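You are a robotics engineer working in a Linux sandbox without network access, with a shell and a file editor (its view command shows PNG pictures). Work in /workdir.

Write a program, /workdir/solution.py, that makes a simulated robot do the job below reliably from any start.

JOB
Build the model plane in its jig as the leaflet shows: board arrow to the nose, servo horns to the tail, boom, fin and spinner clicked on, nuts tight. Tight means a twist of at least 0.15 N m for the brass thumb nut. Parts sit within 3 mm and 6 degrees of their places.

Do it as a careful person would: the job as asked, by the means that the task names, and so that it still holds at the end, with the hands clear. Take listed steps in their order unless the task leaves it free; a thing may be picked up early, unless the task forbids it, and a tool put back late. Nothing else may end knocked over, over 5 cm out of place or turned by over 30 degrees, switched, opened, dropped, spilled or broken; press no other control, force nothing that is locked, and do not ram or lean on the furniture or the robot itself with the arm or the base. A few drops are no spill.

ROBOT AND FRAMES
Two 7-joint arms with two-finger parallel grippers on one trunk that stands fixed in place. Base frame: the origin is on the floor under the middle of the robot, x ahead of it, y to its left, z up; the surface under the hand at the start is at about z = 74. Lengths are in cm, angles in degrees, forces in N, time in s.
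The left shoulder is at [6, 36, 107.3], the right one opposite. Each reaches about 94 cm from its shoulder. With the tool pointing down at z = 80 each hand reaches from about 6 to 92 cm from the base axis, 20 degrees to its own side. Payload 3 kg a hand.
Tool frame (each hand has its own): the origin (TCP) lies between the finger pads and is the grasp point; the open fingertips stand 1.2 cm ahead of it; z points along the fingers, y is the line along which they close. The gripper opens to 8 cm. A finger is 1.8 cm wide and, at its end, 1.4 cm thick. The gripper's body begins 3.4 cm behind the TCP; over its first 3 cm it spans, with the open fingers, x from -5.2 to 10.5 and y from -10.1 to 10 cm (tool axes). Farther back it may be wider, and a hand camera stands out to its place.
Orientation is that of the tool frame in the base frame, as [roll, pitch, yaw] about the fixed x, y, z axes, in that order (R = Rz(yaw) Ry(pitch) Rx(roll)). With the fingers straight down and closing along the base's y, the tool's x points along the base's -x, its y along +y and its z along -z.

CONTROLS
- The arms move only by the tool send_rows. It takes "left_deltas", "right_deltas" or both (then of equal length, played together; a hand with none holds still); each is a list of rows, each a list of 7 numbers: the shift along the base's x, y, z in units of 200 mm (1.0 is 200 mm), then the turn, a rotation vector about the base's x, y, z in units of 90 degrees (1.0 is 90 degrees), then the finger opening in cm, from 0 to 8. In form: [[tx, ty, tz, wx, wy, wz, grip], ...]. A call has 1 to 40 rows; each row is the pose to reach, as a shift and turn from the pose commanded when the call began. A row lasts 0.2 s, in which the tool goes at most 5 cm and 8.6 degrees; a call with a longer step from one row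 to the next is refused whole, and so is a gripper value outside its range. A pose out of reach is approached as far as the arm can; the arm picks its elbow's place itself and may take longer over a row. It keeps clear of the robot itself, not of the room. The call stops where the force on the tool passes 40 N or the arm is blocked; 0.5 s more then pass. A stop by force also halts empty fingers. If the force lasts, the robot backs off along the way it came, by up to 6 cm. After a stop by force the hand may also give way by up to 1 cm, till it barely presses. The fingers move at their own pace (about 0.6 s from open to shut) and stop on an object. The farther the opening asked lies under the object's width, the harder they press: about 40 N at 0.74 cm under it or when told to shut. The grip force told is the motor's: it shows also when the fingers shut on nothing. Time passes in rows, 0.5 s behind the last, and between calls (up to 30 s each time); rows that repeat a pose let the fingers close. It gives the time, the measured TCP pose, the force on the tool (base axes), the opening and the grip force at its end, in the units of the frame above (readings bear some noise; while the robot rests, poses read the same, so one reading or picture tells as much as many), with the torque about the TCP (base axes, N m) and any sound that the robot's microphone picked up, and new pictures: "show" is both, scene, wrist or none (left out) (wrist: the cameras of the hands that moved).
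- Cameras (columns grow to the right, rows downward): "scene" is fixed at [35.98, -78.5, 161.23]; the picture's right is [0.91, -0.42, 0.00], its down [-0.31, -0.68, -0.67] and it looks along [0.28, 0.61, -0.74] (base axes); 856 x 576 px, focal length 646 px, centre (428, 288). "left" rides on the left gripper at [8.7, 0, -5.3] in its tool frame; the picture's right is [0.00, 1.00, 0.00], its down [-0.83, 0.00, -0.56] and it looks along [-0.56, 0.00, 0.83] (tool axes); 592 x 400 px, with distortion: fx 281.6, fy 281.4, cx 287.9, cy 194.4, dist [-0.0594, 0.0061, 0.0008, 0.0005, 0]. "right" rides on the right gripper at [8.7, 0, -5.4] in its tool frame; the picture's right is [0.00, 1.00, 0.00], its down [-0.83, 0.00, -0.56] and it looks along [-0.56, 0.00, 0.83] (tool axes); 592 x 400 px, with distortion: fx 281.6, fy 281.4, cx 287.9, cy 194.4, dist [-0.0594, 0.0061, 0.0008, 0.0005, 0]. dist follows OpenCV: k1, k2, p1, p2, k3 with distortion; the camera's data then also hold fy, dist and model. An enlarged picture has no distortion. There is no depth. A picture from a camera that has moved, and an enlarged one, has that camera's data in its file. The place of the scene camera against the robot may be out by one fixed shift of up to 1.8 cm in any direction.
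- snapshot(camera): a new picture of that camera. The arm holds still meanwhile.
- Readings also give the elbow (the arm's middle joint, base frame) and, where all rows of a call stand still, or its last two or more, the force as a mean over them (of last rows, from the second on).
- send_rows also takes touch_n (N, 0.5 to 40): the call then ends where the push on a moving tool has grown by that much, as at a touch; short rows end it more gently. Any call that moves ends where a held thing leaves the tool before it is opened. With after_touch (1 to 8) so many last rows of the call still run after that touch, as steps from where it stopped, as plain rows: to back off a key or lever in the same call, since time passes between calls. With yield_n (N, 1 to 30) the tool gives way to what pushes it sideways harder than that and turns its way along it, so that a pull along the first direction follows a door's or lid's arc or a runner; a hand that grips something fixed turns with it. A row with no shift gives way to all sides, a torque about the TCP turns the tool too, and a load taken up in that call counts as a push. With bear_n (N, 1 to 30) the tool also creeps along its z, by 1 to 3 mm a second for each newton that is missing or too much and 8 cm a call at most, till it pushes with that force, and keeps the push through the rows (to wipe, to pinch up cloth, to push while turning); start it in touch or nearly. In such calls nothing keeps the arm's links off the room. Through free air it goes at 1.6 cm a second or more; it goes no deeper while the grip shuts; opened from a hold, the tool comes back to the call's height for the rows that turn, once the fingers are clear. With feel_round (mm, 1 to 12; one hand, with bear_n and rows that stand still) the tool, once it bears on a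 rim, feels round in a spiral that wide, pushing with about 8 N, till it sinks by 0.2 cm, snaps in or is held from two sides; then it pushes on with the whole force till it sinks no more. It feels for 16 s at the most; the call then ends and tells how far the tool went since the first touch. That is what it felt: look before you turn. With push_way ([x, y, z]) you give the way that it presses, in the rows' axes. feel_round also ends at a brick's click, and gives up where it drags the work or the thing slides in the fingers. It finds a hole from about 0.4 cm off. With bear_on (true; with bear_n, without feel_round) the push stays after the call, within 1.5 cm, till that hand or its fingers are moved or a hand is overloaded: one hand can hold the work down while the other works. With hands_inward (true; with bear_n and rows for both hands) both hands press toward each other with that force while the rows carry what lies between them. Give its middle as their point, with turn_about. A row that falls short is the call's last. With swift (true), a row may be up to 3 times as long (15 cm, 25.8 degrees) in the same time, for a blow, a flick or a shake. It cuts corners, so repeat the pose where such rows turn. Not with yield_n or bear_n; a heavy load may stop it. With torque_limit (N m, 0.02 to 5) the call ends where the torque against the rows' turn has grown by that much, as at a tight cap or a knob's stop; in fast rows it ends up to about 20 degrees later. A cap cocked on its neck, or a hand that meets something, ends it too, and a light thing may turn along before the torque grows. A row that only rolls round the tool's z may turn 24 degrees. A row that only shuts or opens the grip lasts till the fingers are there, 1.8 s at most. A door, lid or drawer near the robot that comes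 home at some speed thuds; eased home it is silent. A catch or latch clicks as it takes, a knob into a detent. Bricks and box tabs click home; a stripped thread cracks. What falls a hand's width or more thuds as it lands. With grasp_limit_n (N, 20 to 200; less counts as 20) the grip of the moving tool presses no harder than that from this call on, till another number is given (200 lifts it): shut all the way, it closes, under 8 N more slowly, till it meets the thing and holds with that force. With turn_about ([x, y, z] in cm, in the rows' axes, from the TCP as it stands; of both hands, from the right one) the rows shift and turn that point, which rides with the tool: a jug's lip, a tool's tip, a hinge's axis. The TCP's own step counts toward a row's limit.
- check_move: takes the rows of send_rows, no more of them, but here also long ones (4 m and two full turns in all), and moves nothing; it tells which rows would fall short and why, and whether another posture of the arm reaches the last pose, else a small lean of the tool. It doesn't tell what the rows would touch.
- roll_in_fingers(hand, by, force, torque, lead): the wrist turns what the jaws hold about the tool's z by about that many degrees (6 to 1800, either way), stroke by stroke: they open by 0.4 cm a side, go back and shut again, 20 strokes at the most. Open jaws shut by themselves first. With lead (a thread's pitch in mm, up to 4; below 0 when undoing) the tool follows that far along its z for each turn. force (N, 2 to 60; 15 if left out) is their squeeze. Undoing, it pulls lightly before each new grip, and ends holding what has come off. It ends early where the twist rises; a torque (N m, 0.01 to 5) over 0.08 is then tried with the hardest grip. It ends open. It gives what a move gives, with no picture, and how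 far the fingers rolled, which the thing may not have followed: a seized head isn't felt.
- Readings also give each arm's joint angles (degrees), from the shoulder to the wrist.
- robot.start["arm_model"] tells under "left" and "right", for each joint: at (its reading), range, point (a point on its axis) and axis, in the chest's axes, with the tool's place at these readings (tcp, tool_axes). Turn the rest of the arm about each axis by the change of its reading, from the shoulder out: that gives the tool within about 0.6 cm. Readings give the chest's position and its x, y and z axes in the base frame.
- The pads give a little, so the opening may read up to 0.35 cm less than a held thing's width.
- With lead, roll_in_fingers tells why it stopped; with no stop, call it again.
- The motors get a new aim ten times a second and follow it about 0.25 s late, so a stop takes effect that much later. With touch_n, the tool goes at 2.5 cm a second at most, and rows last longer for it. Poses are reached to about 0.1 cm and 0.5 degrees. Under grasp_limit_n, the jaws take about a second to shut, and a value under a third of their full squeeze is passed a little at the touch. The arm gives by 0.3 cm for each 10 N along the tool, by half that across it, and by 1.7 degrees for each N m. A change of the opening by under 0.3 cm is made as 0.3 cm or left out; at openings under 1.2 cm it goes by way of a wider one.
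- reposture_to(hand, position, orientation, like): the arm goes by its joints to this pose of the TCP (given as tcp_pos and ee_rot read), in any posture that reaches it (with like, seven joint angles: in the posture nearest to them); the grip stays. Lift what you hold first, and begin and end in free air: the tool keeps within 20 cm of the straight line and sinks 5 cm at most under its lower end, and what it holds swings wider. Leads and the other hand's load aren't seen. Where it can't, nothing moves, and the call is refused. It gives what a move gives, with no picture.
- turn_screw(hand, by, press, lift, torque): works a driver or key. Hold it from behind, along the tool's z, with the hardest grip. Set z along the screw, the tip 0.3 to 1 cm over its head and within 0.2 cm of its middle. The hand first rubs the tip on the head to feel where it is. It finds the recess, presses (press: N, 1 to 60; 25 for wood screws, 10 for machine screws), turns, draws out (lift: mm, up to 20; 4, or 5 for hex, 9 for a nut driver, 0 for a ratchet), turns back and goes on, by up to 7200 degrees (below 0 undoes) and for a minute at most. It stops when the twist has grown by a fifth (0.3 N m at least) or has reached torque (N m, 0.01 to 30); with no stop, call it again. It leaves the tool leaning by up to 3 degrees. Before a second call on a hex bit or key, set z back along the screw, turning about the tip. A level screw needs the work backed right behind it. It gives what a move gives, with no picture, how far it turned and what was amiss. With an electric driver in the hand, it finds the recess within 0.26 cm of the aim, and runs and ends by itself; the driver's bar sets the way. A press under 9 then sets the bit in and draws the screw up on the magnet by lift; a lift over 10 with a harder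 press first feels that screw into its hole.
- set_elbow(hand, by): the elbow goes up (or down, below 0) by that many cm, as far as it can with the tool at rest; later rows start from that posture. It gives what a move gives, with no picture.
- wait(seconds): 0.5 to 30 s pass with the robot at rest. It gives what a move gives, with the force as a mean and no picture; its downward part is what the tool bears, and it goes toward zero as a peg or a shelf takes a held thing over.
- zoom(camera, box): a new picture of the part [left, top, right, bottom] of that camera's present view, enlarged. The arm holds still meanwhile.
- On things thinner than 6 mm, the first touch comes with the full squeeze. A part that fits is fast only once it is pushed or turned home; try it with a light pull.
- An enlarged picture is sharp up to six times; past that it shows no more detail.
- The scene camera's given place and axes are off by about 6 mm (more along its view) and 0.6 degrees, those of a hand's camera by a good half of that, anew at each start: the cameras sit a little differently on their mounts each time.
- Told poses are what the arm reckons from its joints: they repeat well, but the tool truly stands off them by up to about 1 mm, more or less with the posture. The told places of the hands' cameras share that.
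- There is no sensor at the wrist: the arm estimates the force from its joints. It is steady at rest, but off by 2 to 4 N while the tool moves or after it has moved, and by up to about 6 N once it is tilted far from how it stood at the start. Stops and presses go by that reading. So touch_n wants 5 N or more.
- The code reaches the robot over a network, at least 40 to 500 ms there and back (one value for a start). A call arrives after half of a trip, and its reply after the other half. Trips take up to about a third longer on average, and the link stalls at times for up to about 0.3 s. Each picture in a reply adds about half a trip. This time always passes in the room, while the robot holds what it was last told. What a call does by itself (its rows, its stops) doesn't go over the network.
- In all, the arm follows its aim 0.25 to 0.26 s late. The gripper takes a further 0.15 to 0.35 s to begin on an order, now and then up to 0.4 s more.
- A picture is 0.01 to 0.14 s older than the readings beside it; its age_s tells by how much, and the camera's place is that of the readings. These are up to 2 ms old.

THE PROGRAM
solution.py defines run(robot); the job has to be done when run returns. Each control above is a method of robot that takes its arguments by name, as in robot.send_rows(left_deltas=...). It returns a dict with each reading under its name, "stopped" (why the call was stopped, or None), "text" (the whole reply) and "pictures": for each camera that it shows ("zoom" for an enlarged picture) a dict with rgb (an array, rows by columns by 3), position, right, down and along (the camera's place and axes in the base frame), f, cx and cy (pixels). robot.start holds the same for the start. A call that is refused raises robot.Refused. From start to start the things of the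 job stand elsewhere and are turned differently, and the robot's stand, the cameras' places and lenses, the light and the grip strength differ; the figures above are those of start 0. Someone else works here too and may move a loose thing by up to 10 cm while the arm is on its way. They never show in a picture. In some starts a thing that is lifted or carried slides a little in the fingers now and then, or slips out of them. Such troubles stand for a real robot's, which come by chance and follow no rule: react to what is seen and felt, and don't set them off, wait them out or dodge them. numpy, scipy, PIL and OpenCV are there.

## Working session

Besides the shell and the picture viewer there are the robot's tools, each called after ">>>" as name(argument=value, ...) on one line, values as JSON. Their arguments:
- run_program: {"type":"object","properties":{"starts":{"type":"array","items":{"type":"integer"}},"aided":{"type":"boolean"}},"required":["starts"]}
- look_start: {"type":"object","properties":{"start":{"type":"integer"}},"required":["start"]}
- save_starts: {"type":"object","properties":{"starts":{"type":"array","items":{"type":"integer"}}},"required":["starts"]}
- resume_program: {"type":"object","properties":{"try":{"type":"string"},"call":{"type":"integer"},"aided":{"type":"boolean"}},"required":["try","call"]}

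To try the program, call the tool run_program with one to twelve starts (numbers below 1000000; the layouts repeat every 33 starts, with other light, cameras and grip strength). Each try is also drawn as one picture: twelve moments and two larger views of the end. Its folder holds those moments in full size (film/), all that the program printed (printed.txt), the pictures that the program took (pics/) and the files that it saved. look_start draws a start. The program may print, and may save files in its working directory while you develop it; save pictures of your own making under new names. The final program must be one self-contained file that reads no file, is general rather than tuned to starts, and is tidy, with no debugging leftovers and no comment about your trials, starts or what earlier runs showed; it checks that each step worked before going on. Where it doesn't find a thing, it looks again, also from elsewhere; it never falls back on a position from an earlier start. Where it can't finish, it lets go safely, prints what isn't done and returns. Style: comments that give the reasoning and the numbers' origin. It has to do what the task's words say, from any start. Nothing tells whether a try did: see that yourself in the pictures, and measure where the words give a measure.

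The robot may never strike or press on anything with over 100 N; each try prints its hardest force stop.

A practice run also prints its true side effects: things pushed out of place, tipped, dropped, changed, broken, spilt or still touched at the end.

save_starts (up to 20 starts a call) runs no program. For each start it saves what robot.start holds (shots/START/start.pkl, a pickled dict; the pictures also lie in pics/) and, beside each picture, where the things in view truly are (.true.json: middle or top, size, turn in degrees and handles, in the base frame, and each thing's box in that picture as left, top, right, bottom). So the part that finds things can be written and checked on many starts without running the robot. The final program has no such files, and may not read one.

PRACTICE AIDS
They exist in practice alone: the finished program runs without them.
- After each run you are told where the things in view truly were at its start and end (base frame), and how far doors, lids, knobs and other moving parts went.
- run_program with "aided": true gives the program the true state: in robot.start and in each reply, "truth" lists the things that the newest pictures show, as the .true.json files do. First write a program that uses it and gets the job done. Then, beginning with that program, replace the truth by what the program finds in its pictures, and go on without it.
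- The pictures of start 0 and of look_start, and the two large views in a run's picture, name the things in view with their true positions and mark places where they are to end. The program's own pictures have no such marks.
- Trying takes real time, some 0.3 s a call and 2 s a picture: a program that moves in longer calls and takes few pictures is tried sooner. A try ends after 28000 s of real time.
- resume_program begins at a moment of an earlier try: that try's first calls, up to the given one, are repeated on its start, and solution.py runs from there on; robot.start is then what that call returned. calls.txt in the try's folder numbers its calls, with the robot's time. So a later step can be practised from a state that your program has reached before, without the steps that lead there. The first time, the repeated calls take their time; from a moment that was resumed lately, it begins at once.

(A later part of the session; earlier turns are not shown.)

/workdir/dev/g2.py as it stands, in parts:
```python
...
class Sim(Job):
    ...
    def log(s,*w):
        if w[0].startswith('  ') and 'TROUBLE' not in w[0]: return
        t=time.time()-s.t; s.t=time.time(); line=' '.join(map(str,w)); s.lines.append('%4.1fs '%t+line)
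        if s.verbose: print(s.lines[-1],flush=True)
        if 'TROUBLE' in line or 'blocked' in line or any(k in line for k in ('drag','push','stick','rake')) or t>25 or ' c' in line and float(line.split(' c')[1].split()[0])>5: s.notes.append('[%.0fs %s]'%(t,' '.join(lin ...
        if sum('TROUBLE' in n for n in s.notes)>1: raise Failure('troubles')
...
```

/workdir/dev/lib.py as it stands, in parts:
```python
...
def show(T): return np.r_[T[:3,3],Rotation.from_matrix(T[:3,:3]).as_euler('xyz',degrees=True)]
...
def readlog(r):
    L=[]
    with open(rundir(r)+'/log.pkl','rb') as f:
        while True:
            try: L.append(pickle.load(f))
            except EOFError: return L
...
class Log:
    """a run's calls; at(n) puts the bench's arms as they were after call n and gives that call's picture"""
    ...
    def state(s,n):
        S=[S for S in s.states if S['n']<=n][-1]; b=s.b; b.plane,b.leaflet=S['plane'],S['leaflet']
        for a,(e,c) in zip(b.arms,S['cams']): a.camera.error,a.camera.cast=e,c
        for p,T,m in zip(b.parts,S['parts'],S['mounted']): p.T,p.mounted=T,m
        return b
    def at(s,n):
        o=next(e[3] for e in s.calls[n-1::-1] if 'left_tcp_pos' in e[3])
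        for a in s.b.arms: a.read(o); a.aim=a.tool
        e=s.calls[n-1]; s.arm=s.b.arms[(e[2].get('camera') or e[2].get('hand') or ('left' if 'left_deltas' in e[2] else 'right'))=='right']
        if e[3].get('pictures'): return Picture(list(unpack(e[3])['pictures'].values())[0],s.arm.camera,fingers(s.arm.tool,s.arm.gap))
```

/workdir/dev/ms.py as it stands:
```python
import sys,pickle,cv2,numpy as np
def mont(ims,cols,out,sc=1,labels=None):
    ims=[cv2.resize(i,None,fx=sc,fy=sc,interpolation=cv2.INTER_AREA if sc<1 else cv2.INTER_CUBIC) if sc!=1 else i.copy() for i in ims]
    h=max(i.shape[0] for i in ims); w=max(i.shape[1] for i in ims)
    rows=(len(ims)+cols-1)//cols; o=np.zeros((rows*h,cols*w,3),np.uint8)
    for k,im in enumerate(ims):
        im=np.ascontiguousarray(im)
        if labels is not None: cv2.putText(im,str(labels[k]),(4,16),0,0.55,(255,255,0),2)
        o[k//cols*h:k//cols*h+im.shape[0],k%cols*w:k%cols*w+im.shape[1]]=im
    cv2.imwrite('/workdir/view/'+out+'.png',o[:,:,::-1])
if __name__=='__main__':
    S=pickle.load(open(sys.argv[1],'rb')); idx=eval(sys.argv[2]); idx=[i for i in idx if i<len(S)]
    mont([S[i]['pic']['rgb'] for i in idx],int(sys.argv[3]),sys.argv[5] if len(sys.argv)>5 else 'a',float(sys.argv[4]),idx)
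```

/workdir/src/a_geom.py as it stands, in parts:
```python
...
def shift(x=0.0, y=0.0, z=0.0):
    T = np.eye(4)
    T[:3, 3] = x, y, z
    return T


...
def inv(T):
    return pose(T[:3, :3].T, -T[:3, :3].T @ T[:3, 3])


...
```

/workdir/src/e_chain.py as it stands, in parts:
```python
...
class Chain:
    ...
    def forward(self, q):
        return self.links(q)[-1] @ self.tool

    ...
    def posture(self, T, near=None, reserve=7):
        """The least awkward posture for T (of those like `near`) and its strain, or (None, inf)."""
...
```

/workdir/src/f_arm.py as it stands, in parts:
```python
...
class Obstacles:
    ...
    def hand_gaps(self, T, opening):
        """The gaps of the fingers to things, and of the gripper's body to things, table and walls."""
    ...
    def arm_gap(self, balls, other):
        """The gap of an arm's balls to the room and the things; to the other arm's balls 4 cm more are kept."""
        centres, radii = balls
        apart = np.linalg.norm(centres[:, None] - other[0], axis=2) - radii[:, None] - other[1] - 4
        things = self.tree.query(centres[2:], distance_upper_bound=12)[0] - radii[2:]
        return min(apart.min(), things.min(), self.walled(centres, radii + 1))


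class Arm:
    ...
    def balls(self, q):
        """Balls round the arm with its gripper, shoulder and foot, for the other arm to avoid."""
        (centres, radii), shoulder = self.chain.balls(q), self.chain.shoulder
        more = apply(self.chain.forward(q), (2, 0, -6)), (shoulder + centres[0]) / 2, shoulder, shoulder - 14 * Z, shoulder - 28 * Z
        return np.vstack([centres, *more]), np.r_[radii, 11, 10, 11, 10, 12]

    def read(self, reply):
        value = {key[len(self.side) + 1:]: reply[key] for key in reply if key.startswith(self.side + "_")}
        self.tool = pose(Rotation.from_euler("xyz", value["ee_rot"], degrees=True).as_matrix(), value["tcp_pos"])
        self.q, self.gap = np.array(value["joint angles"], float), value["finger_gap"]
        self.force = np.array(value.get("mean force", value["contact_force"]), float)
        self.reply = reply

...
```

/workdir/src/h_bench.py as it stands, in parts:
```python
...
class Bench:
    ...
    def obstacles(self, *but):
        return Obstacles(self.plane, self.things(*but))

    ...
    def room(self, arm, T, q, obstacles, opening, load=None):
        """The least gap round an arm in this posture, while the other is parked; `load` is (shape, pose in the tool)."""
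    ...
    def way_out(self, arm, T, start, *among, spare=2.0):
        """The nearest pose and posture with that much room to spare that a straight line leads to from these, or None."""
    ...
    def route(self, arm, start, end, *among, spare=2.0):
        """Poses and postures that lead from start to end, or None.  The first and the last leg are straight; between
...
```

```bash
cd /workdir; cat dev/lib.py dev/rec.py dev/s3.py dev/resume.py; cat dev/g2.py; cat dev/v1.py dev/v2.py
```

```text
import os; os.environ["OPENBLAS_NUM_THREADS"]="1"
import warnings; warnings.filterwarnings('ignore',message='Gimbal')
import sys,pickle,json,glob,time
sys.path.insert(0,'/workdir/dev')
for _f in sorted(glob.glob('/workdir/src/*.py')): exec(compile(open(_f).read(),_f,'exec'))
from ms import mont
np.set_printoptions(precision=2,suppress=True,linewidth=190)
def show(T): return np.r_[T[:3,3],Rotation.from_matrix(T[:3,:3]).as_euler('xyz',degrees=True)]
def tp(o,s): return pose(Rotation.from_euler('xyz',o[s+'_ee_rot'],degrees=True).as_matrix(),o[s+'_tcp_pos'])
def overlay(p,items,sc=1,others=(),sig=1.3):
    im=cv2.resize(p.rgb,None,fx=sc,fy=sc,interpolation=cv2.INTER_CUBIC)
    for sh,T in items:
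        t=Trace(p,sh,T,3*sig,[(a,b) for a,b in list(items)+list(others) if a is not sh or b is not T],most=1500)
        if not len(t.at): continue
        su=t.support(inv(p.T)@T,sig)
        for uv,s in zip(t.uv,su):
            u,v=((uv+.5)*sc-.5).round().astype(int); im[v,u]=(0,255,0) if s>.4 else (255,0,0); im[v,min(u+1,im.shape[1]-1)]=im[v,u]
    return im
def unpack(o):
    o=dict(o)
    if o.get('pictures'): o['pictures']={k:{**v,'rgb':cv2.imdecode(np.frombuffer(v['rgb'],np.uint8),1)} for k,v in o['pictures'].items()}
    return o
def rundir(r):
    return r if os.path.isdir(r) else sorted(glob.glob(f'/workdir/runs/{r}'))[-1]
def readlog(r):
    L=[]
    with open(rundir(r)+'/log.pkl','rb') as f:
        while True:
            try: L.append(pickle.load(f))
            except EOFError: return L
class Fake:
    class Refused(Exception): pass
    def __init__(s,st): s.start=st
def survey_of(r,count=14):
    L=readlog(r); st=unpack(L[0][1]); b=Bench(Fake(st)); first=[Picture(st['pictures'][a.side],a.camera,fingers(a.tool,8)) for a in b.arms]; P=[]
    for e in L[1:]:
        if e[0]!='call': continue
        o=unpack(e[3])
        if 'left_tcp_pos' in o:
            for a in b.arms: a.read(o); a.aim=a.tool
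        elif e[1]=='snapshot':
            a=b.arms[e[2]['camera']=='right']; P.append(Picture(o['pictures'][a.side],a.camera,fingers(a.tool,a.gap)))
            if len(P)==2 and P[0].camera is not P[1].camera: first,P=P,[]
            if len(P)==count: break
    return b,first,P
def bench_of(r):
    d=rundir(r)
    with open(d+'/log.pkl','rb') as f: st=unpack(pickle.load(f)[1])
    S=pickle.load(open(d+'/state.pkl','rb')); b=(Job if 'Job' in globals() else Planner)(Fake(st))
    b.plane,b.leaflet=S['plane'],S['leaflet']
    for a,(e,c) in zip(b.arms,S['cams']):
        a.camera.error,a.camera.cast=e,c; a.aim=a.tool=a.parking; a.q=a.chain.posture(a.parking)[0]
    for p,T in zip(b.parts,S['parts']): p.T=None if T is None else p.kind.grounded(T,b.plane[2,3])
    return b
class Log:
    """a run's calls; at(n) puts the bench's arms as they were after call n and gives that call's picture"""
    def __init__(s,r):
        s.d=rundir(r); L=readlog(r); s.calls=[e for e in L if e[0]=='call']; s.states=pickle.load(open(s.d+'/states.pkl','rb'))
        s.b=Job(Fake(unpack(L[0][1]))); s.b.log=lambda *a:None
    def state(s,n):
        S=[S for S in s.states if S['n']<=n][-1]; b=s.b; b.plane,b.leaflet=S['plane'],S['leaflet']
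        for a,(e,c) in zip(b.arms,S['cams']): a.camera.error,a.camera.cast=e,c
        for p,T,m in zip(b.parts,S['parts'],S['mounted']): p.T,p.mounted=T,m
        return b
    def at(s,n):
        o=next(e[3] for e in s.calls[n-1::-1] if 'left_tcp_pos' in e[3])
        for a in s.b.arms: a.read(o); a.aim=a.tool
        e=s.calls[n-1]; s.arm=s.b.arms[(e[2].get('camera') or e[2].get('hand') or ('left' if 'left_deltas' in e[2] else 'right'))=='right']
        if e[3].get('pictures'): return Picture(list(unpack(e[3])['pictures'].values())[0],s.arm.camera,fingers(s.arm.tool,s.arm.gap))


import pickle as _pk, time as _tm, traceback as _tb
np.set_printoptions(precision=2, suppress=True, linewidth=200)
def _pack(o):
    o = dict(o)
    if o.get("pictures"):
        o["pictures"] = {k: {**v, "rgb": cv2.imencode(".png", np.ascontiguousarray(v["rgb"]))[1].tobytes()} for k, v in o["pictures"].items()}
    return o
class Recorder:
    """dev only: keeps every call and reply"""
    def __init__(self, robot):
        self._r, self.start, self.Refused = robot, robot.start, robot.Refused
        self._f = open("log.pkl", "wb"); self.n = 0
        self.note("start", _pack(robot.start))
    def note(self, *a):
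        _pk.dump(a, self._f); self._f.flush()
    def __getattr__(self, name):
        def call(**kw):
            try: o = getattr(self._r, name)(**kw)
            except self.Refused as e:
                self.note("refused", name, kw, str(e)); print("REFUSED", name, str(e)[:200]); raise
            self.n += 1; self.t = o.get("t") or self.__dict__.get("t")
            self.note("call", name, kw, _pack(o))
            return o
        return call
def guarded(f):
    def run(robot):
        robot = Recorder(robot); t0 = _tm.time()
        try: f(robot)
        except Exception:
            _tb.print_exc(limit=-3)
        print(robot.n, "calls, sim %.0f s, real %.0f s" % (getattr(robot, "t", 0) or 0, _tm.time() - t0))
    return run

import warnings; warnings.filterwarnings('ignore',message='Gimbal')
def show(T): return np.r_[T[:3,3],Rotation.from_matrix(T[:3,:3]).as_euler('xyz',degrees=True)]
def describe(m):
    t=lambda T:'%+.0f'%(np.degrees(np.arccos(np.clip(-T[2,2],-1,1)))*(1 if T[2,0]>=0 else -1))
    if isinstance(m,Push): return f"{m.arm.side[0]} c{m.cost:.1f} {m.side.astype(int)} {m.numbers.round(1)}"
    return f"{m.arm.side[0]} c{m.cost:.1f} w{m.grip.width:.1f}+{m.opening-m.grip.width:.1f}/{m.release-m.grip.width:.1f} {t(m.source@m.hold)}>{t(m.goal@m.hold)} h{m.hold[:3,3]}"+(' short' if m.put.short else '')+(f" by {(m.goal-m.source)[:2,3]}" if isinstance(m,Drag) else '')
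def state_of(b):
    return dict(plane=b.plane, leaflet=b.leaflet, cams=[(a.camera.error, a.camera.cast) for a in b.arms], parts=[p.T for p in b.parts],
                mounted=[p.mounted for p in b.parts], arms=[(a.aim, a.opening, 0) for a in b.arms], pushes=[p.pushes for p in b.parts], seen=[p.last_seen for p in b.parts], n=b.robot.n)
def harness(b):
    f = open("log.txt", "w"); states = []
    def log(*w): f.write("%d " % b.robot.n + " ".join(map(str, w)) + "\n"); f.flush()
    def checkpoint():
        states.append(state_of(b)); _pk.dump(states, open("states.pkl", "wb"))
        if len(states) == 1: _pk.dump(states[0], open("state.pkl", "wb"))
    b.log, b.checkpoint = log, checkpoint
def restore(b, S):
    b.plane, b.leaflet = S["plane"], S["leaflet"]
    for a, (e, c), (aim, op, ck) in zip(b.arms, S["cams"], S["arms"]): a.camera.error, a.camera.cast, a.aim, a.opening = e, c, aim, op
    for p, T, m in zip(b.parts, S["parts"], S["mounted"]): p.T, p.mounted = T, m
    for p, k, s in zip(b.parts, S.get("pushes", []), S.get("seen", [])): p.pushes, p.last_seen = k, s
def said(arm): return " / ".join(arm.reply["text"].split("chest axes")[1].split("\n")[1:])[:420]
def resumed(robot, blob):
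    import base64, zlib
    start, S = _pk.loads(zlib.decompress(base64.b64decode(blob)))
    robot._f.seek(0); robot._f.truncate(); robot.note("start", start)
    for _ in range(S["n"]): robot.note("call", "old", {}, {})
    robot.n = S["n"]
    robot.start = {**start, "pictures": {k: {**v, "rgb": cv2.imdecode(np.frombuffer(v["rgb"], np.uint8), 1)} for k, v in start["pictures"].items()}}
    b = Job(robot); harness(b); restore(b, S); o = robot.wait(seconds=0.5)
    for a in b.arms: a.read(o)
    b.checkpoint(); return b

@guarded
def run(robot):
    b = Job(robot); harness(b); b.take_stock(); b.checkpoint(); b.build(); b.finish(); print("DONE")
"usage: resume.py run [call [code]]: lists the checkpoints, or builds solution.py to go on from one"
import sys,pickle,glob,base64,zlib,subprocess,numpy as np,cv2
d=sorted(glob.glob(f'/workdir/runs/{sys.argv[1]}*'))[-1]; states=pickle.load(open(d+'/states.pkl','rb'))
if len(sys.argv)<3: print(d,sorted({(S['n'],sum(S['mounted'])) for S in states})); sys.exit()
S=[S for S in states if S['n']==int(sys.argv[2])][-1]; start=pickle.load(open(d+'/log.pkl','rb'))[1]
start['pictures']={k:{**v,'rgb':cv2.imencode('.png',np.zeros_like(cv2.imdecode(np.frombuffer(v['rgb'],np.uint8),1)))[1].tobytes()} for k,v in start['pictures'].items()}
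blob=base64.b64encode(zlib.compress(pickle.dumps((start,S)))).decode()
code=open('/workdir/dev/'+sys.argv[3]).read() if len(sys.argv)>3 else 'def go_on(b): b.build(); b.finish(); print("DONE")\n'
open('/workdir/dev/s5.py','w').write(code+f'\n@guarded\ndef run(robot):\n    go_on(resumed(robot,"{blob}"))\n')
subprocess.run([sys.executable,'/workdir/dev/build.py','s5.py'])
"plays the job through without a robot, from a survey's state"
exec(open('/workdir/dev/lib.py').read())
def describe(m):
    t=lambda T:'%+.0f'%(np.degrees(np.arccos(np.clip(-T[2,2],-1,1)))*(1 if T[2,0]>=0 else -1))
    if isinstance(m,Push): return f"{m.arm.side[0]} c{m.cost:.1f} {m.side.astype(int)} {m.numbers.round(1)}"
    return f"{m.arm.side[0]} c{m.cost:.1f} w{m.grip.width:.1f}+{m.opening-m.grip.width:.1f}/{m.release-m.grip.width:.1f} {t(m.source@m.hold)}>{t(m.goal@m.hold)} h{m.hold[:3,3]}"+(' short' if m.put.short else '')+(f" by {(m.goal-m.source)[:2,3]}" if isinstance(m,Drag) else '')
def _go(s,T,*a,**k):
    q=s.chain.posture(T,s.q,1)[0]
    if q is None: raise Trouble('out of reach')
    s.aim=s.tool=T; s.q=q
def _sw(s,q,T): s.aim=s.tool=T; s.q=q
def _jaws(s,o): s.gap=s.opening=o
def _feel(s,T,*a): _go(s,T); return np.zeros(3)
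def _shut(s,n): s.gap=s.opening=s.expect; s.reply={s.side+'_grasp_force':0}
Arm.go,Arm.swing_to,Arm.jaws,Arm.feel,Arm.shut=_go,_sw,_jaws,_feel,_shut
_lose=Part.lose
def lose(s,near): s.true=s.T; _lose(s,near)
Part.lose=lose
class Sim(Job):
    def views(s,*a): return []
    def check_hold(s,*a): return True
    def sight(s,arm,part,move,T,slack):
        if not isinstance(move,Push): arm.expect=move.grip.thickness-.05
        s.n+=slack==.5; part.T=T; return T
    def draw_out(s,part,move):
        Job.draw_out(s,part,move); part.true=move.goal@inv(move.source)@(move.turned if s.n%2 else move.source)
    def insert(s,step,move): s.travel(move.arm,*move.above,part=step.part); move.arm.go(move.goal@move.hold)
    def press(s,arm,step): arm.clicked=True; step.part.in_hand=inv(arm.tool)@step.kind.nearest(s.target(step)[0],arm.tool@step.part.in_hand)
    def tighten(s,arm): return True
    def check_seat(s,arm,step):
        T,out=s.target(step); T=step.kind.nearest(T,step.part.T); d=(step.part.T-T)[:3,3]@out
        if out[2]>.9: d=min(d,.18) if step.fix=='click' else 0
        step.part.T=shift(*d*out)@T; return d
    def search(s,part):
        if getattr(part,'true',None) is None: raise Failure('missing '+part.kind.name)
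        part.T=part.true
    def log(s,*w):
        if w[0].startswith('  ') and 'TROUBLE' not in w[0]: return
        t=time.time()-s.t; s.t=time.time(); line=' '.join(map(str,w)); s.lines.append('%4.1fs '%t+line)
        if s.verbose: print(s.lines[-1],flush=True)
        if 'TROUBLE' in line or 'blocked' in line or any(k in line for k in ('drag','push','stick','rake')) or t>25 or ' c' in line and float(line.split(' c')[1].split()[0])>5: s.notes.append('[%.0fs %s]'%(t,' '.join(line.split(' w')[0].split(' [')[0].split()[:6])))
        if sum('TROUBLE' in n for n in s.notes)>1: raise Failure('troubles')
def sim(r,verbose=False,change=None):
    global Job
    J,Job=Job,Sim; b=bench_of(r); Job=J; b.t=t0=time.time(); b.lines=[]; b.notes=[]; b.verbose=verbose; b.n=0
    if change: change(b)
    try: b.build(); b.finish(); end='ok'
    except (Trouble,Failure) as e: end='FAIL '+str(e)
    pickle.dump([(p.T,p.mounted) for p in b.parts],open(rundir(r)+'/simend.pkl','wb'))
    print(r,'%.0fs'%(time.time()-t0),b.n,'moves',end,' '.join(b.notes),flush=True); open(rundir(r)+'/sim.txt','w').write('\n'.join(b.lines)+'\n'); return b
def sim_end(r):
    global Job
    J,Job=Job,Sim; b=bench_of(r); Job=J; b.t=time.time(); b.lines=[]; b.notes=[]; b.verbose=True; b.n=0
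    for p,(T,m) in zip(b.parts,pickle.load(open(rundir(r)+'/simend.pkl','rb'))): p.T,p.mounted=T,m
    return b
if sys.argv[0].endswith('g2.py'):
    for r in sys.argv[1:]: sim(r,len(sys.argv)==2)
"pictures of a run at given call numbers"
exec(open('/workdir/dev/lib.py').read())
L=Log(sys.argv[1]); ims=[]
for n in map(int,sys.argv[2:]):
    b=L.state(n); p=L.at(n)
    if p is None: print(n,L.calls[n-1][1]); continue
    ims.append(overlay(p,[t for t in b.things() if t[0] not in (NEXT_BENCH,)]))
mont(ims,3,'a',1)
"refused repostures"
exec(open('/workdir/dev/lib.py').read())
for r in sys.argv[1:]:
    L=readlog(r); n=0; last=None; seen=set()
    for e in L[1:]:
        if e[0]=='call':
            n+=1
            if 'left_tcp_pos' in e[3]: last=e[3]
        elif e[0]=='refused':
            k=e[2]; s=k['hand']; o='left' if s=='right' else 'right'; key=tuple(np.round(k['position'],0))
            if key in seen: continue
            seen.add(key)
            print(r,n,s,'from',np.array(last[s+'_tcp_pos']),np.array(last[s+'_ee_rot']),np.array(last[s+'_joint angles']).round(),'\n     to',np.array(k['position']),np.array(k['orientation']),np.array(k['like']).round(),'other',last[o+'_tcp_pos'])
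```

```bash
cd /workdir; cat /tmp/k5.out; grep -n "boom" runs/034_start70/log.txt | head -30; grep -n -A28 "^.*boom mount" runs/034_start70/log.txt | cut -c1-260 | head -70
```

```text
9:30 boom               merit 1.53 0.93/0.67 0.90/0.47 0.85/0.45 0.84/0.47 0.85/0.44 0.83/0.36 [ 70.74  15.98  73.99   0.06  -0.05 -94.14]
10:30 boom               merit 0.58 0.73/0.29 0.70/0.21 0.66/0.23 0.67/0.26 0.67/0.25 0.66/0.22 [81.   34.18 73.88 -0.02 -0.06 69.34]
11:30 boom               merit 0.35 0.61/0.20 0.60/0.20 [  69.88   16.76   75.01  -90.02   -0.   -131.02]
12:30 boom               merit 0.22 0.57/0.20 [ 77.04  21.79  75.18 -90.03   0.02  45.18]
125:263 boom mount l c1.2 w1.4+1.2/0.7 +0>-0 h[-9.   0.   1.4]
137:288 boom mount r c0.1 w2.0+0.7/0.7 -0>-0 h[0.   0.   1.45]
139:289 boom mount r c0.1 w2.0+0.7/0.7 -0>-0 h[0.   0.   1.45]
141:289 boom mount l c0.3 w2.0+0.7/0.7 -0>-0 h[0.   0.   1.45]
143:290 boom mount l c0.3 w2.0+0.7/0.7 -0>-0 h[0.   0.   1.45]
145:290 boom mount l c0.0 w2.0+0.7/0.7 +0>+0 h[-0.    0.    1.45]
147:290 boom mount l c0.0 w2.0+0.7/0.7 +0>+0 h[-0.    0.    1.45]
149:290 boom mount l c0.4 w2.0+0.7/0.7 +20>+20 h[-0.23  0.    1.63]
151:290 boom mount l c0.4 w2.0+0.7/0.7 +20>+20 h[-0.23  0.    1.63]
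153:290 boom mount l c0.5 w2.0+0.7/0.7 -20>-20 h[0.13 0.   1.71]
155:290 boom mount l c0.5 w2.0+0.7/0.7 -20>-20 h[0.13 0.   1.71]
157:290 boom mount l c0.4 w2.0+0.7/0.7 +20>+20 h[0.25 0.   1.68]
159:290 boom mount l c0.4 w2.0+0.7/0.7 +20>+20 h[0.25 0.   1.68]
161:290 boom mount r c0.4 w2.0+0.7/0.7 -20>-20 h[0.25 0.   1.68]
125:263 boom mount l c1.2 w1.4+1.2/0.7 +0>-0 h[-9.   0.   1.4]
126-268   sight 0.89/533 [-0.05 -0.05 -0.06] [-0.03  0.02 -0.01]
127-272   sight 0.89/603 [-0.01  0.03 -0.02] [ 0.14 -0.    0.01]
128-273   shut gap 1.33 of 1.40 33.5
129-279   hold 0.78 0.78/527 [ 0.02 -0.16  0.14] [-0.05 -0.06  0.29] [ 0.02 -0.16  0.15] [-0.1  -0.07  0.28]
130-279   base 0.00/0 [0. 0. 0.] [0. 0. 0.] [1.2 1.2 1. ]
131-281   in left 0.07 of 1.63 [-0.2  1.2  0.4]  False
132-282   press 14 [62.03 25.58 82.88] [-2.28  3.51 11.97] 
133-283   press 22 [62.05 25.58 82.88] [-4.39  3.4  20.98] 
134-284   press 30 [62.1  25.58 82.86] [-7.16  3.69 28.51] 
135-288   base 0.92/36 [-0.05  0.    0.01] [0.06 0.   0.45] [0.13 0.33 0.98]
136-288   seat 0.77/623 [0.06 0.05 0.13] [-0.84 -0.69  0.55]
137:288 boom mount r c0.1 w2.0+0.7/0.7 -0>-0 h[0.   0.   1.45]
138-288   TROUBLE no free way for the left arm
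139:289 boom mount r c0.1 w2.0+0.7/0.7 -0>-0 h[0.   0.   1.45]
140-289   TROUBLE no free way for the left arm
141:289 boom mount l c0.3 w2.0+0.7/0.7 -0>-0 h[0.   0.   1.45]
142-289   TROUBLE no free way for the left arm
143:290 boom mount l c0.3 w2.0+0.7/0.7 -0>-0 h[0.   0.   1.45]
144-290   TROUBLE no free way for the left arm
145:290 boom mount l c0.0 w2.0+0.7/0.7 +0>+0 h[-0.    0.    1.45]
146-290   TROUBLE no free way for the left arm
147:290 boom mount l c0.0 w2.0+0.7/0.7 +0>+0 h[-0.    0.    1.45]
148-290   TROUBLE no free way for the left arm
149:290 boom mount l c0.4 w2.0+0.7/0.7 +20>+20 h[-0.23  0.    1.63]
150-290   TROUBLE no free way for the left arm
151:290 boom mount l c0.4 w2.0+0.7/0.7 +20>+20 h[-0.23  0.    1.63]
152-290   TROUBLE no free way for the left arm
153:290 boom mount l c0.5 w2.0+0.7/0.7 -20>-20 h[0.13 0.   1.71]
154-290   TROUBLE no free way for the left arm
155:290 boom mount l c0.5 w2.0+0.7/0.7 -20>-20 h[0.13 0.   1.71]
156-290   TROUBLE no free way for the left arm
157:290 boom mount l c0.4 w2.0+0.7/0.7 +20>+20 h[0.25 0.   1.68]
158-290   TROUBLE no free way for the left arm
159:290 boom mount l c0.4 w2.0+0.7/0.7 +20>+20 h[0.25 0.   1.68]
160-290   TROUBLE no free way for the left arm
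161:290 boom mount r c0.4 w2.0+0.7/0.7 -20>-20 h[0.25 0.   1.68]
162-290   TROUBLE no free way for the left arm
```

```bash
cd /workdir; cat > /tmp/t1.py <<'E'
exec(open('/workdir/dev/lib.py').read())
L=Log('034_start70'); b=L.state(288); L.at(288); arm=b.arms[0]
print(show(arm.tool),arm.q,arm.gap, show(inv(b.plane)@arm.tool))
ob=b.obstacles()
print('hand',ob.hand_gaps(arm.tool,arm.gap),'arm',ob.arm_gap(arm.chain.balls(arm.q),b.arms[1].balls(b.arms[1].parked)))
print(b.room(arm,arm.tool,arm.q,ob,arm.gap))
print('out',b.way_out(arm,arm.tool,arm.q,ob,arm.gap))
print('park room',b.room(arm,arm.parking,arm.parked,ob,arm.gap))
for d in (0,1,2,4,6,8,12):
    T=shift(0,0,d)@arm.tool; q=arm.chain.posture(T,arm.q,1)[0]; print(d,q,b.room(arm,T,q,ob,arm.gap) if q is not None else None, ob.hand_gaps(T,arm.gap))
print(show(inv(b.plane)@b.leaflet))
E
python /tmp/t1.py; cat /tmp/k5.out
```

```text
[ 61.98  25.64  84.72 179.9   -0.1  -90.  ] [ 24.2  24.2 -13.4 123.   10.1  33.9  93.5] 2.11 [-24.21  -0.16  10.67 179.9   -0.1    0.08]
hand (np.float64(0.699545431137085), np.float64(2.5)) arm 5.16321524107747
0.699545431137085
out (array([[ 0.  , -1.  , -0.  , 61.98],
       [-1.  ,  0.  , -0.  , 25.64],
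       [ 0.  ,  0.  , -1.  , 86.82],
       [ 0.  ,  0.  ,  0.  ,  1.  ]]), array([ 25.01,  21.65, -14.44, 123.13,   9.15,  36.26,  94.15]))
park room 2.5
0 [ 24.15  24.18 -13.39 123.03  10.02  33.86  93.54] 0.699545431137085 (np.float64(0.699545431137085), np.float64(2.5))
1 [ 24.52  22.96 -13.85 123.1    9.59  34.99  93.85] 1.6904516696929932 (np.float64(1.6904516696929932), np.float64(2.5))
2 [ 24.83  21.76 -14.25 123.13   9.11  36.14  94.18] 2.2063822746276855 (np.float64(2.2063822746276855), np.float64(2.5))
4 [ 25.36  19.42 -14.95 123.06   8.11  38.49  94.86] 2.5 (np.float64(2.5), np.float64(2.5))
6 [ 25.69  17.17 -15.42 122.8    7.07  40.9   95.57] 2.5 (np.float64(2.5), np.float64(2.5))
8 [ 25.9   15.04 -15.74 122.36   6.05  43.37  96.27] 2.5 (np.float64(2.5), np.float64(2.5))
12 [ 25.88  11.14 -15.84 120.94   4.2   48.49  97.54] 2.5 (np.float64(2.5), np.float64(2.5))
[-5.04 24.94  0.45  0.35 -0.16  1.34]
017_start0 13s []
031_start37 13s []
```

```bash
cd /workdir; cat >> /tmp/t1.py <<'E'
print(b.route(arm,(arm.aim,arm.q),(arm.parking,arm.parked),ob,arm.gap,None))
first=b.way_out(arm,arm.tool,arm.q,ob,arm.gap)
print(arm.parked)
for z in (0,12,16,20,25,30,36):
    T=first[0]; 
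    high=shift(0,0,74+z-T[2,3])@T if z>12 else T
    q=arm.chain.posture(high,first[1])[0]
    path=np.linspace(q,arm.parked,20)
    print(z,q,[round(b.room(arm,arm.chain.forward(q),q,ob,arm.gap),1) for q in path])
print([ (p.kind.name,p.T is None) for p in b.parts])
E
python /tmp/t1.py | tail -22; grep -v "^$" runs/034_start70/printed.txt | tail -30
```

```text
8 [ 25.9   15.04 -15.74 122.36   6.05  43.37  96.27] 2.5 (np.float64(2.5), np.float64(2.5))
12 [ 25.88  11.14 -15.84 120.94   4.2   48.49  97.54] 2.5 (np.float64(2.5), np.float64(2.5))
[-5.04 24.94  0.45  0.35 -0.16  1.34]
[(array([[ 0.  , -1.  , -0.  , 61.98],
       [-1.  ,  0.  , -0.  , 25.64],
       [ 0.  ,  0.  , -1.  , 86.82],
       [ 0.  ,  0.  ,  0.  ,  1.  ]]), array([ 25.01,  21.65, -14.44, 123.13,   9.15,  36.26,  94.15])), (array([[ -1.,   0.,   0.,  33.],
       [  0.,   1.,   0.,  35.],
       [ -0.,   0.,  -1., 112.],
       [  0.,   0.,   0.,   1.]]), array([  2.1 , -54.78,  -0.  , 156.27,  -0.  ,  78.51,   2.11])), (array([[ -1.,   0.,   0.,  33.],
       [  0.,   1.,   0.,  35.],
       [ -0.,   0.,  -1., 112.],
       [  0.,   0.,   0.,   1.]]), array([  2.1 , -54.78,  -0.  , 156.27,  -0.  ,  78.51,   2.11]))]
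[  2.1  -54.78  -0.   156.27  -0.    78.51   2.11]
0 [ 25.11  21.66 -14.54 123.13   9.22  36.27  94.1 ] [np.float64(2.2), np.float64(2.5), np.float64(2.5), np.float64(2.5), np.float64(2.5), np.float64(2.5), np.float64(2.5), np.float64(2.5), np.float64(2.5), np.float64(2.5), np.float64(2.5), np.float64(2.5), np.float64(2.5), np.float64(2.5), np.float64(2.5), np.float64(2.5), np.float64(2.5), np.float64(2.5), np.float64(2.5), np.float64(2.5)]
12 [ 25.11  21.66 -14.54 123.13   9.22  36.27  94.1 ] [np.float64(2.2), np.float64(2.5), np.float64(2.5), np.float64(2.5), np.float64(2.5), np.float64(2.5), np.float64(2.5), np.float64(2.5), np.float64(2.5), np.float64(2.5), np.float64(2.5), np.float64(2.5), np.float64(2.5), np.float64(2.5), np.float64(2.5), np.float64(2.5), np.float64(2.5), np.float64(2.5), np.float64(2.5), np.float64(2.5)]
16 [ 25.95  18.   -15.63 122.91   7.62  40.04  95.19] [np.float64(2.5), np.float64(2.5), np.float64(2.5), np.float64(2.5), np.float64(2.5), np.float64(2.5), np.float64(2.5), np.float64(2.5), np.float64(2.5), np.float64(2.5), np.float64(2.5), np.float64(2.5), np.float64(2.5), np.float64(2.5), np.float64(2.5), np.float64(2.5), np.float64(2.5), np.float64(2.5), np.float64(2.5), np.float64(2.5)]
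20 [ 26.45  13.77 -16.36 121.98   5.61  45.    96.57] [np.float64(2.5), np.float64(2.5), np.float64(2.5), np.float64(2.5), np.float64(2.5), np.float64(2.5), np.float64(2.5), np.float64(2.5), np.float64(2.5), np.float64(2.5), np.float64(2.5), np.float64(2.5), np.float64(2.5), np.float64(2.5), np.float64(2.5), np.float64(2.5), np.float64(2.5), np.float64(2.5), np.float64(2.5), np.float64(2.5)]
25 [ 26.29   9.2  -16.29 119.8    3.44  51.49  98.06] [np.float64(2.5), np.float64(2.5), np.float64(2.5), np.float64(2.5), np.float64(2.5), np.float64(2.5), np.float64(2.5), np.float64(2.5), np.float64(2.5), np.float64(2.5), np.float64(2.5), np.float64(2.5), np.float64(2.5), np.float64(2.5), np.float64(2.5), np.float64(2.5), np.float64(2.5), np.float64(2.5), np.float64(2.5), np.float64(2.5)]
30 [ 25.71   5.59 -15.66 116.48   1.91  58.22  99.12] [np.float64(2.5), np.float64(2.5), np.float64(2.5), np.float64(2.5), np.float64(2.5), np.float64(2.5), np.float64(2.5), np.float64(2.5), np.float64(2.5), np.float64(2.5), np.float64(2.5), np.float64(2.5), np.float64(2.5), np.float64(2.5), np.float64(2.5), np.float64(2.5), np.float64(2.5), np.float64(2.5), np.float64(2.5), np.float64(2.5)]
36 [ 25.28   2.65 -15.09 111.     0.88  66.52  99.86] [np.float64(2.5), np.float64(2.5), np.float64(2.5), np.float64(2.5), np.float64(2.5), np.float64(2.5), np.float64(2.5), np.float64(2.5), np.float64(2.5), np.float64(2.5), np.float64(2.5), np.float64(2.5), np.float64(2.5), np.float64(2.5), np.float64(2.5), np.float64(2.5), np.float64(2.5), np.float64(2.5), np.float64(2.5), np.float64(2.5)]
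[('red-tipped wing', False), ('green-tipped wing', False), ('tailplane', False), ('fin', False), ('boom', False), ('bridge', False), ('battery', False), ('propeller', False), ('motor', False), ('board', False), ('receiver', False), ('thumb nut', False), ('thumb nut', False), ('spacer', False), ('spacer', False), ('spacer', False), ('spacer', False), ('servo', False), ('servo', False), ('spinner', False)]
boom: no free way for the left arm
boom: no free way for the left arm
boom: no free way for the left arm
boom: no free way for the left arm
boom: no free way for the left arm
boom: no free way for the left arm
boom: no free way for the left arm
boom: no free way for the left arm
boom: no free way for the left arm
boom: no free way for the left arm
boom: no free way for the left arm
boom: no free way for the left arm
boom: no free way for the left arm
Traceback (most recent call last):
  File "solution.py", line 2508, in run
    b = Job(robot); harness(b); b.take_stock(); b.checkpoint(); b.build(); b.finish(); print("DONE")
                                                                ~~~~~~~^^
  File "solution.py", line 2430, in build
    self.advance(step, True)
    ~~~~~~~~~~~~^^^^^^^^^^^^
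  File "solution.py", line 2401, in advance
    raise Failure(f"the {part.kind.name} gave trouble time after time")
<run_path>.Failure: the boom gave trouble time after time
290 calls, sim 510 s, real 536 s
```

```bash
cd /workdir; cat > /tmp/t2.py <<'E'
exec(open('/workdir/dev/lib.py').read())
L=Log('034_start70')
for n in range(280,291):
    e=L.calls[n-1]; o=e[3]; k={a:(np.array(v)[[0,-1]].round(3).tolist() if 'deltas' in a else v) for a,v in e[2].items()}
    print(n,e[1],k,'\n    ',o.get('left_tcp_pos'),o.get('left_ee_rot'),o.get('left_finger_gap'),o.get('left_contact_force'),o.get('stopped'))
for S in L.states[-15:-11]: print(S['n'],show(S['arms'][0][0]),S['arms'][0][1],show(inv(S['plane'])@S['parts'][4]))
E
python /tmp/t2.py; cat /tmp/k5.out
```

```text
280 send_rows {'left_deltas': [[-0.004, -0.001, -0.012, -0.0, -0.0, 0.002, 0.0], [-0.008, -0.002, -0.025, -0.001, -0.001, 0.003, 0.0]]} 
     [62.01, 25.61, 84.91] [-179.9, 0.1, -90.1] 1.33 [-2.0, -0.5, -0.6] None
281 send_rows {'left_deltas': [[-0.0, 0.0, -0.009, 0.0, 0.0, 0.0, 0.0], [-0.0, 0.0, -0.101, 0.0, 0.0, 0.0, 0.0]], 'touch_n': 6.0} 
     [61.95, 25.6, 82.95] [-179.9, -0.1, -90.1] 1.33 [-0.2, 1.2, 0.4] None
282 send_rows {'left_deltas': [[0.0, 0.0, 0.0, 0.0, 0.0, 0.0, 0.0], [0.0, 0.0, 0.0, 0.0, 0.0, 0.0, 0.0]], 'bear_n': 14, 'push_way': [-1.5464925179054412e-07, 3.870981529360694e-08, -0.9999999999999871]} 
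     [62.03, 25.58, 82.88] [-179.8, -0.4, -90.1] 1.33 [-2.5, 3.8, 13.5] None
283 send_rows {'left_deltas': [[0.0, 0.0, 0.0, 0.0, 0.0, 0.0, 0.0], [0.0, 0.0, 0.0, 0.0, 0.0, 0.0, 0.0]], 'bear_n': 22, 'push_way': [-1.5464925179054412e-07, 3.870981529360694e-08, -0.9999999999999871]} 
     [62.05, 25.58, 82.88] [-179.8, -0.3, -90.2] 1.33 [-4.5, 3.4, 22.4] None
284 send_rows {'left_deltas': [[0.0, 0.0, 0.0, 0.0, 0.0, 0.0, 0.0], [0.0, 0.0, 0.0, 0.0, 0.0, 0.0, 0.0]], 'bear_n': 30, 'push_way': [-1.5464925179054412e-07, 3.870981529360694e-08, -0.9999999999999871]} 
     [62.1, 25.58, 82.86] [-179.8, -0.3, -89.9] 1.33 [-7.5, 3.2, 30.0] None
285 send_rows {'left_deltas': [[0.0, 0.0, 0.0, 0.0, 0.0, 0.0, 2.1], [0.0, 0.0, 0.0, 0.0, 0.0, 0.0, 2.1]]} 
     [62.1, 25.57, 82.87] [-179.8, -0.4, -90.0] 2.11 [-0.9, 1.6, -1.0] None
286 send_rows {'left_deltas': [[-0.0, 0.0, 0.027, 0.0, 0.0, 0.0, 2.1], [-0.001, 0.001, 0.162, 0.0, 0.0, 0.0, 2.1]]} 
     [61.98, 25.64, 84.72] [179.9, -0.1, -90.0] 2.11 [-0.4, 0.7, -1.9] None
287 zoom {'camera': 'left', 'box': [107, 0, 459, 238]} 
     None None None None None
288 snapshot {'camera': 'left'} 
     None None None None None
289 send_rows {'right_deltas': [[0.0, 0.0, 0.0, 0.0, 0.0, 0.0, 2.7], [0.0, 0.0, 0.0, 0.0, 0.0, 0.0, 2.7]]} 
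     [61.98, 25.63, 84.71] [179.8, -0.1, -90.0] 2.11 [-0.3, 0.8, -1.9] None
290 send_rows {'left_deltas': [[0.0, 0.0, 0.0, 0.0, 0.0, 0.0, 2.7], [0.0, 0.0, 0.0, 0.0, 0.0, 0.0, 2.7]]} 
     [61.98, 25.63, 84.7] [179.8, -0.1, -90.0] 2.69 [-0.3, 0.7, -1.9] None
263 [ 33.  35. 112. 180.   0. 180.] 1.9 [-14.56   8.61   0.01   0.06  -0.05  -4.06]
288 [  62.09   25.6    86.11 -179.8    -0.3   -89.9 ] 2.0999999999999996 [-15.15   0.05   7.45  -0.85  -0.68   0.55]
289 [  62.09   25.6    86.11 -179.8    -0.3   -89.9 ] 2.0999999999999996 [-15.15   0.05   7.45  -0.85  -0.68   0.55]
289 [  62.09   25.6    86.11 -179.8    -0.3   -89.9 ] 2.0999999999999996 [-15.15   0.05   7.45  -0.85  -0.68   0.55]
017_start0 13s []
031_start37 13s []
031_start38 12s []
018_start3 14s []
```

```bash
cd /workdir; cat > /tmp/t2.py <<'E'
exec(open('/workdir/dev/lib.py').read())
L=Log('034_start70')
for n in range(283,287):
    e=L.calls[n-1]; o=e[3]
    print(n,np.array(e[2]['left_deltas']).round(3).tolist()); print('\n'.join(l for l in o['text'].split('\n') if not l.startswith('right')))
E
python /tmp/t2.py
```

```text
283 [[0.0, 0.0, 0.0, 0.0, 0.0, 0.0, 0.0], [0.0, 0.0, 0.0, 0.0, 0.0, 0.0, 0.0], [0.0, 0.0, 0.0, 0.0, 0.0, 0.0, 0.0]]
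t: 497.7
left_tcp_pos: [62.05, 25.58, 82.88]
left_ee_rot: [-179.8, -0.3, -90.2]
left_contact_force: [-4.5, 3.4, 22.4]
left_mean force: [-4.39, 3.4, 20.98]
left_ft_torque: [-0.56, 0.15, 0.01]
left_finger_gap: 1.33
left_grasp_force: 33.4
left_joint angles: [23.4, 26.6, -12.4, 122.8, 11.2, 31.4, 92.5]
left_elbow: [26.31, 29.22, 131.91]
left joints allow a turn about the tool's z of: [350.0, -60.0]
chest position: [-0.05, -0.03, 107.3]
chest axes: [[1.0, 0.0, 0.0006], [0.0, 1.0, 0.0002], [-0.0006, -0.0002, 1.0]]
284 [[0.0, 0.0, 0.0, 0.0, 0.0, 0.0, 0.0], [0.0, 0.0, 0.0, 0.0, 0.0, 0.0, 0.0], [0.0, 0.0, 0.0, 0.0, 0.0, 0.0, 0.0]]
t: 499.1
left_tcp_pos: [62.1, 25.58, 82.86]
left_ee_rot: [-179.8, -0.3, -89.9]
left_contact_force: [-7.5, 3.2, 30.0]
left_mean force: [-7.16, 3.69, 28.51]
left_ft_torque: [-0.42, 0.16, -0.14]
left_finger_gap: 1.33
left_grasp_force: 32.8
left_joint angles: [23.4, 26.8, -12.4, 122.6, 11.3, 31.5, 92.7]
left_elbow: [26.39, 29.11, 131.9]
left joints allow a turn about the tool's z of: [350.0, -60.0]
chest position: [-0.08, -0.0, 107.31]
chest axes: [[1.0, 0.0, 0.0008], [0.0, 1.0, 0.0002], [-0.0008, -0.0002, 1.0]]
285 [[0.0, 0.0, 0.0, 0.0, 0.0, 0.0, 2.1]]
t: 501.4
left_tcp_pos: [62.1, 25.57, 82.87]
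left_ee_rot: [-179.8, -0.4, -90.0]
left_contact_force: [-0.9, 1.6, -1.0]
left_mean force: [-0.91, 1.34, -0.52]
left_ft_torque: [-0.1, -0.09, -0.17]
left_finger_gap: 2.11
left_grasp_force: 0.1
left_joint angles: [23.4, 26.6, -12.5, 122.7, 11.3, 31.5, 92.6]
left_elbow: [26.31, 29.09, 131.9]
left joints allow a turn about the tool's z of: [350.0, -60.0]
chest position: [-0.0, 0.01, 107.32]
chest axes: [[1.0, 0.0, 0.0], [0.0, 1.0, 0.0], [0.0, 0.0, 1.0]]
286 [[-0.0, 0.0, 0.027, 0.0, 0.0, 0.0, 2.1], [-0.0, 0.0, 0.054, 0.0, 0.0, 0.0, 2.1], [-0.0, 0.0, 0.081, 0.0, 0.0, 0.0, 2.1], [-0.0, 0.001, 0.108, 0.0, 0.0, 0.0, 2.1], [-0.0, 0.001, 0.135, 0.0, 0.0, 0.0, 2.1], [-0.001, 0.001, 0.162, 0.0, 0.0, 0.0, 2.1]]
t: 503.4
left_tcp_pos: [61.98, 25.64, 84.72]
left_ee_rot: [179.9, -0.1, -90.0]
left_contact_force: [-0.4, 0.7, -1.9]
left_ft_torque: [-0.23, -0.12, -0.3]
left_finger_gap: 2.11
left_grasp_force: 0.0
left_joint angles: [24.2, 24.2, -13.4, 123.0, 10.1, 33.9, 93.5]
left_elbow: [25.32, 29.41, 132.81]
left joints allow a turn about the tool's z of: [350.0, -60.0]
chest position: [-0.0, 0.01, 107.32]
chest axes: [[1.0, 0.0, 0.0], [0.0, 1.0, 0.0], [0.0, 0.0, 1.0]]
```

```bash
cd /workdir; cat > /tmp/t3.py <<'E'
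exec(open('/workdir/dev/lib.py').read())
for d in sorted(glob.glob('/workdir/runs/03[34]_*'))+sorted(glob.glob('/workdir/runs/02[5-9]_*')):
    if not os.path.exists(d+'/log.pkl'): continue
    C=[e for e in readlog(d) if e[0]=='call']; last=None; hist=[]
    for n,e in enumerate(C,1):
        o=e[3]
        if 'left_tcp_pos' not in o: continue
        if e[1]=='send_rows' and last is not None and not o['stopped'] and 'bear_n' not in e[2]:
            s='left' if 'left_deltas' in e[2] else 'right'; dl=np.array(e[2][s+'_deltas'])[-1,:3]*20
            err=np.array(o[s+'_tcp_pos'])-last[s+'_tcp_pos']-dl
            if np.linalg.norm(err)>.35: print(d[-12:],n,s,err,dl,hist[-4:])
        hist.append(e[1][:4]+(':b%d'%e[2]['bear_n'] if 'bear_n' in e[2] else '')+(':t' if 'touch_n' in e[2] else '')+('!' if o['stopped'] else '')); last=o
E
python /tmp/t3.py; cat /tmp/k5.out
```

```text
/033_start33 334 left [-0.02  0.02 -1.02] [ 0.01 -0.01  3.25] ['send:t', 'send:b14', 'send:b22', 'send']
/033_start33 360 left [-0.03  0.05 -0.57] [-0.01  0.    3.25] ['send', 'send:t', 'send:b12', 'send']
/033_start33 401 left [ 0.08 -0.01 -0.69] [-0.   -1.1   3.06] ['send:t', 'send', 'send:b14', 'send']
/033_start36 49 left [-0.08 -0.04 -0.69] [-0.01 -0.03  3.25] ['send', 'send:t!', 'send:b12', 'send']
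/033_start36 209 left [ 0.07  1.15 -0.14] [0. 0. 0.] ['send', 'send', 'repo', 'repo!']
/033_start36 436 right [ 0.   -0.07 -1.15] [ 0.   -0.01  3.25] ['send:t', 'send:b14', 'send:b22', 'send']
/033_start36 460 left [-0.02 -0.04 -0.65] [-0.01 -0.09  3.25] ['send', 'send:t', 'send:b12', 'send']
/033_start36 516 left [-0.02  0.03 -0.66] [-0.02 -1.14  3.04] ['send', 'send:t', 'send:b14', 'send']
/033_start73 296 left [-0.07 -0.06 -1.24] [-0.01  0.02  3.25] ['send:b14', 'send:b22', 'send:b30', 'send']
/033_start73 380 left [-0.05  0.04 -0.68] [ 0.02 -1.11  3.05] ['send:t', 'send', 'send:b14', 'send']
/034_start66 364 right [-0.11 -0.06 -1.31] [-0.01  0.57  3.2 ] ['send:b12', 'send:b14', 'send:b22', 'send']
/034_start66 388 left [-0.07  0.06 -0.5 ] [ 0.   -0.21  3.24] ['send', 'send:t', 'send:b12', 'send']
/034_start66 413 left [-0.64  0.04 -0.36] [2.59 0.05 1.96] ['send', 'send', 'send:t', 'send']
/034_start66 429 left [-0.1   0.02 -0.56] [-0.01 -1.14  3.04] ['send:t', 'send', 'send:b14', 'send']
/034_start66 667 right [-0.07  1.07 -0.14] [-0.03 -1.04  3.08] ['send:t', 'send:b14', 'send:b22', 'send']
/034_start67 326 left [-0.03  0.04 -0.98] [ 0.01 -0.01  3.25] ['send:b12!', 'send:b14', 'send:b22', 'send']
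/034_start67 351 left [-0.07 -0.02 -0.57] [-0.02 -0.04  3.25] ['send', 'send:t', 'send:b12', 'send']
/034_start67 450 left [ 0.01 -0.06 -0.55] [-0.04 -1.13  3.05] ['send:t', 'send', 'send:b14', 'send']
/034_start67 720 right [-0.06  1.15  0.01] [-0.01 -0.56  3.2 ] ['send:b12', 'send:b14', 'send:b22', 'send']
/034_start68 328 left [-0.05  0.07 -0.91] [-0.01  0.02  3.25] ['send:b12!', 'send:b14', 'send:b22', 'send']
/034_start68 413 left [-0.01 -0.06 -0.65] [-0.01 -1.15  3.04] ['send:t', 'send', 'send:b14', 'send']
/034_start68 608 right [-0.07  0.54 -0.06] [ 0.03 -1.64  2.81] ['send:t', 'send', 'send:b8', 'send']
/034_start68 640 right [-0.04  1.06 -0.06] [ 0.03 -0.44  3.22] ['send:t!', 'send:b14', 'send:b22', 'send']
/034_start70 286 left [-0.11  0.05 -1.4 ] [-0.01  0.02  3.25] ['send:b14', 'send:b22', 'send:b30', 'send']
/034_start72 403 left [-0.01 -0.05 -0.93] [-0.01  0.01  3.25] ['send:t', 'send:b14', 'send:b22', 'send']
/034_start72 428 left [-0.07  0.05 -0.6 ] [-0.02 -0.01  3.25] ['send', 'send:t!', 'send:b12', 'send']
/034_start72 485 right [-0.04 -0.01 -0.71] [ 0.01 -1.62  2.82] ['send', 'send:t', 'send:b12', 'send']
/034_start72 680 right [-0.11  0.36 -0.  ] [-0.04 -1.59  2.83] ['send:t', 'send', 'send:b8', 'send']
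/034_start72 711 right [-0.02  1.02 -0.09] [ 0.02 -0.97  3.1 ] ['send:b12', 'send:b14', 'send:b22', 'send']
/034_start74 356 right [ 0.04  0.05 -0.48] [ 0.84 -1.28  2.86] ['send', 'send:t', 'send:t', 'send']
/034_start74 465 right [ 0.01 -0.04 -1.27] [-0.01 -0.25  3.24] ['send:t', 'send:b14', 'send:b22', 'send']
/034_start74 785 right [-0.09  0.83 -0.09] [-0.01 -1.05  3.07] ['send:t', 'send:b14', 'send:b22', 'send']
s/026_start0 380 left [ 0.04  0.1  -1.02] [0.   0.4  3.23] ['send:t!', 'send:b14', 'send:b22', 'send']
s/029_start0 622 right [0.1  0.32 0.36] [ 0.   0.  -9.3] ['send', 'repo', 'repo', 'repo']
s/029_start0 625 right [-0.1  -0.31 -0.22] [-0.04  0.64 -0.02] ['repo', 'repo', 'repo', 'send']
s/029_start0 630 right [ 0.02  1.26 -0.03] [0.03 2.21 2.38] ['send:t', 'send:b14', 'send:b22', 'send']
017_start0 13s []
031_start37 13s []
031_start38 12s []
018_start3 14s []
031_start39 13s []
030_start34 13s []
031_start40 14s []
031_start35 14s []
```

```bash
cd /workdir; cat > /tmp/t3.py <<'E'
exec(open('/workdir/dev/lib.py').read())
for d in sorted(glob.glob('/workdir/runs/0*')):
    if not os.path.exists(d+'/log.pkl') or int(d.split('/')[-1][:3]) in (30,31,32): continue
    try: C=[e for e in readlog(d) if e[0]=='call']
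    except Exception as x: continue
    C=[(n,e) for n,e in enumerate(C,1) if 'left_tcp_pos' in e[3]]
    for (n,a),(m,e) in zip(C,C[1:]):
        if 'bear_n' in a[2] and 'bear_n' not in e[2]:
            s='left' if 'left_deltas' in a[2] else 'right'; dl=np.array(e[2].get(s+'_deltas',[[0]*7]))[-1,:3]*20
            if np.linalg.norm(dl)<.01 and e[1]=='send_rows' and abs(e[3][s+'_finger_gap']-a[3][s+'_finger_gap'])>.1: continue
            print(d[-12:],n,a[2]['bear_n'],'feel' if 'feel_round' in a[2] else '',a[3]['stopped'] and a[3]['stopped'][:30],e[1],dl,'err',np.array(e[3][s+'_tcp_pos'])-a[3][s+'_tcp_pos']-dl,a[3][s+'_contact_force'],e[3][s+'_contact_force'],e[3]['stopped'] and e[3]['stopped'][:30])
E
python /tmp/t3.py
```

```text
s/017_start0 42 8  stopped in row 5 (right hand): send_rows [0.   0.01 0.38] err [-0.03  0.   -0.02] [0.0, -0.4, 1.5] [0.4, -0.7, 2.3] None
s/017_start0 44 25  stopped in row 3 (right hand): send_rows [ 0.04 -0.01  0.38] err [ 0.07 -0.04 -0.02] [-0.8, -1.0, 1.7] [-0.6, -1.0, 1.0] None
s/017_start0 46 8  None send_rows [0.  0.  0.4] err [-0.13  0.06 -0.23] [-1.2, -4.6, 6.7] [-0.7, -1.3, 1.3] None
```

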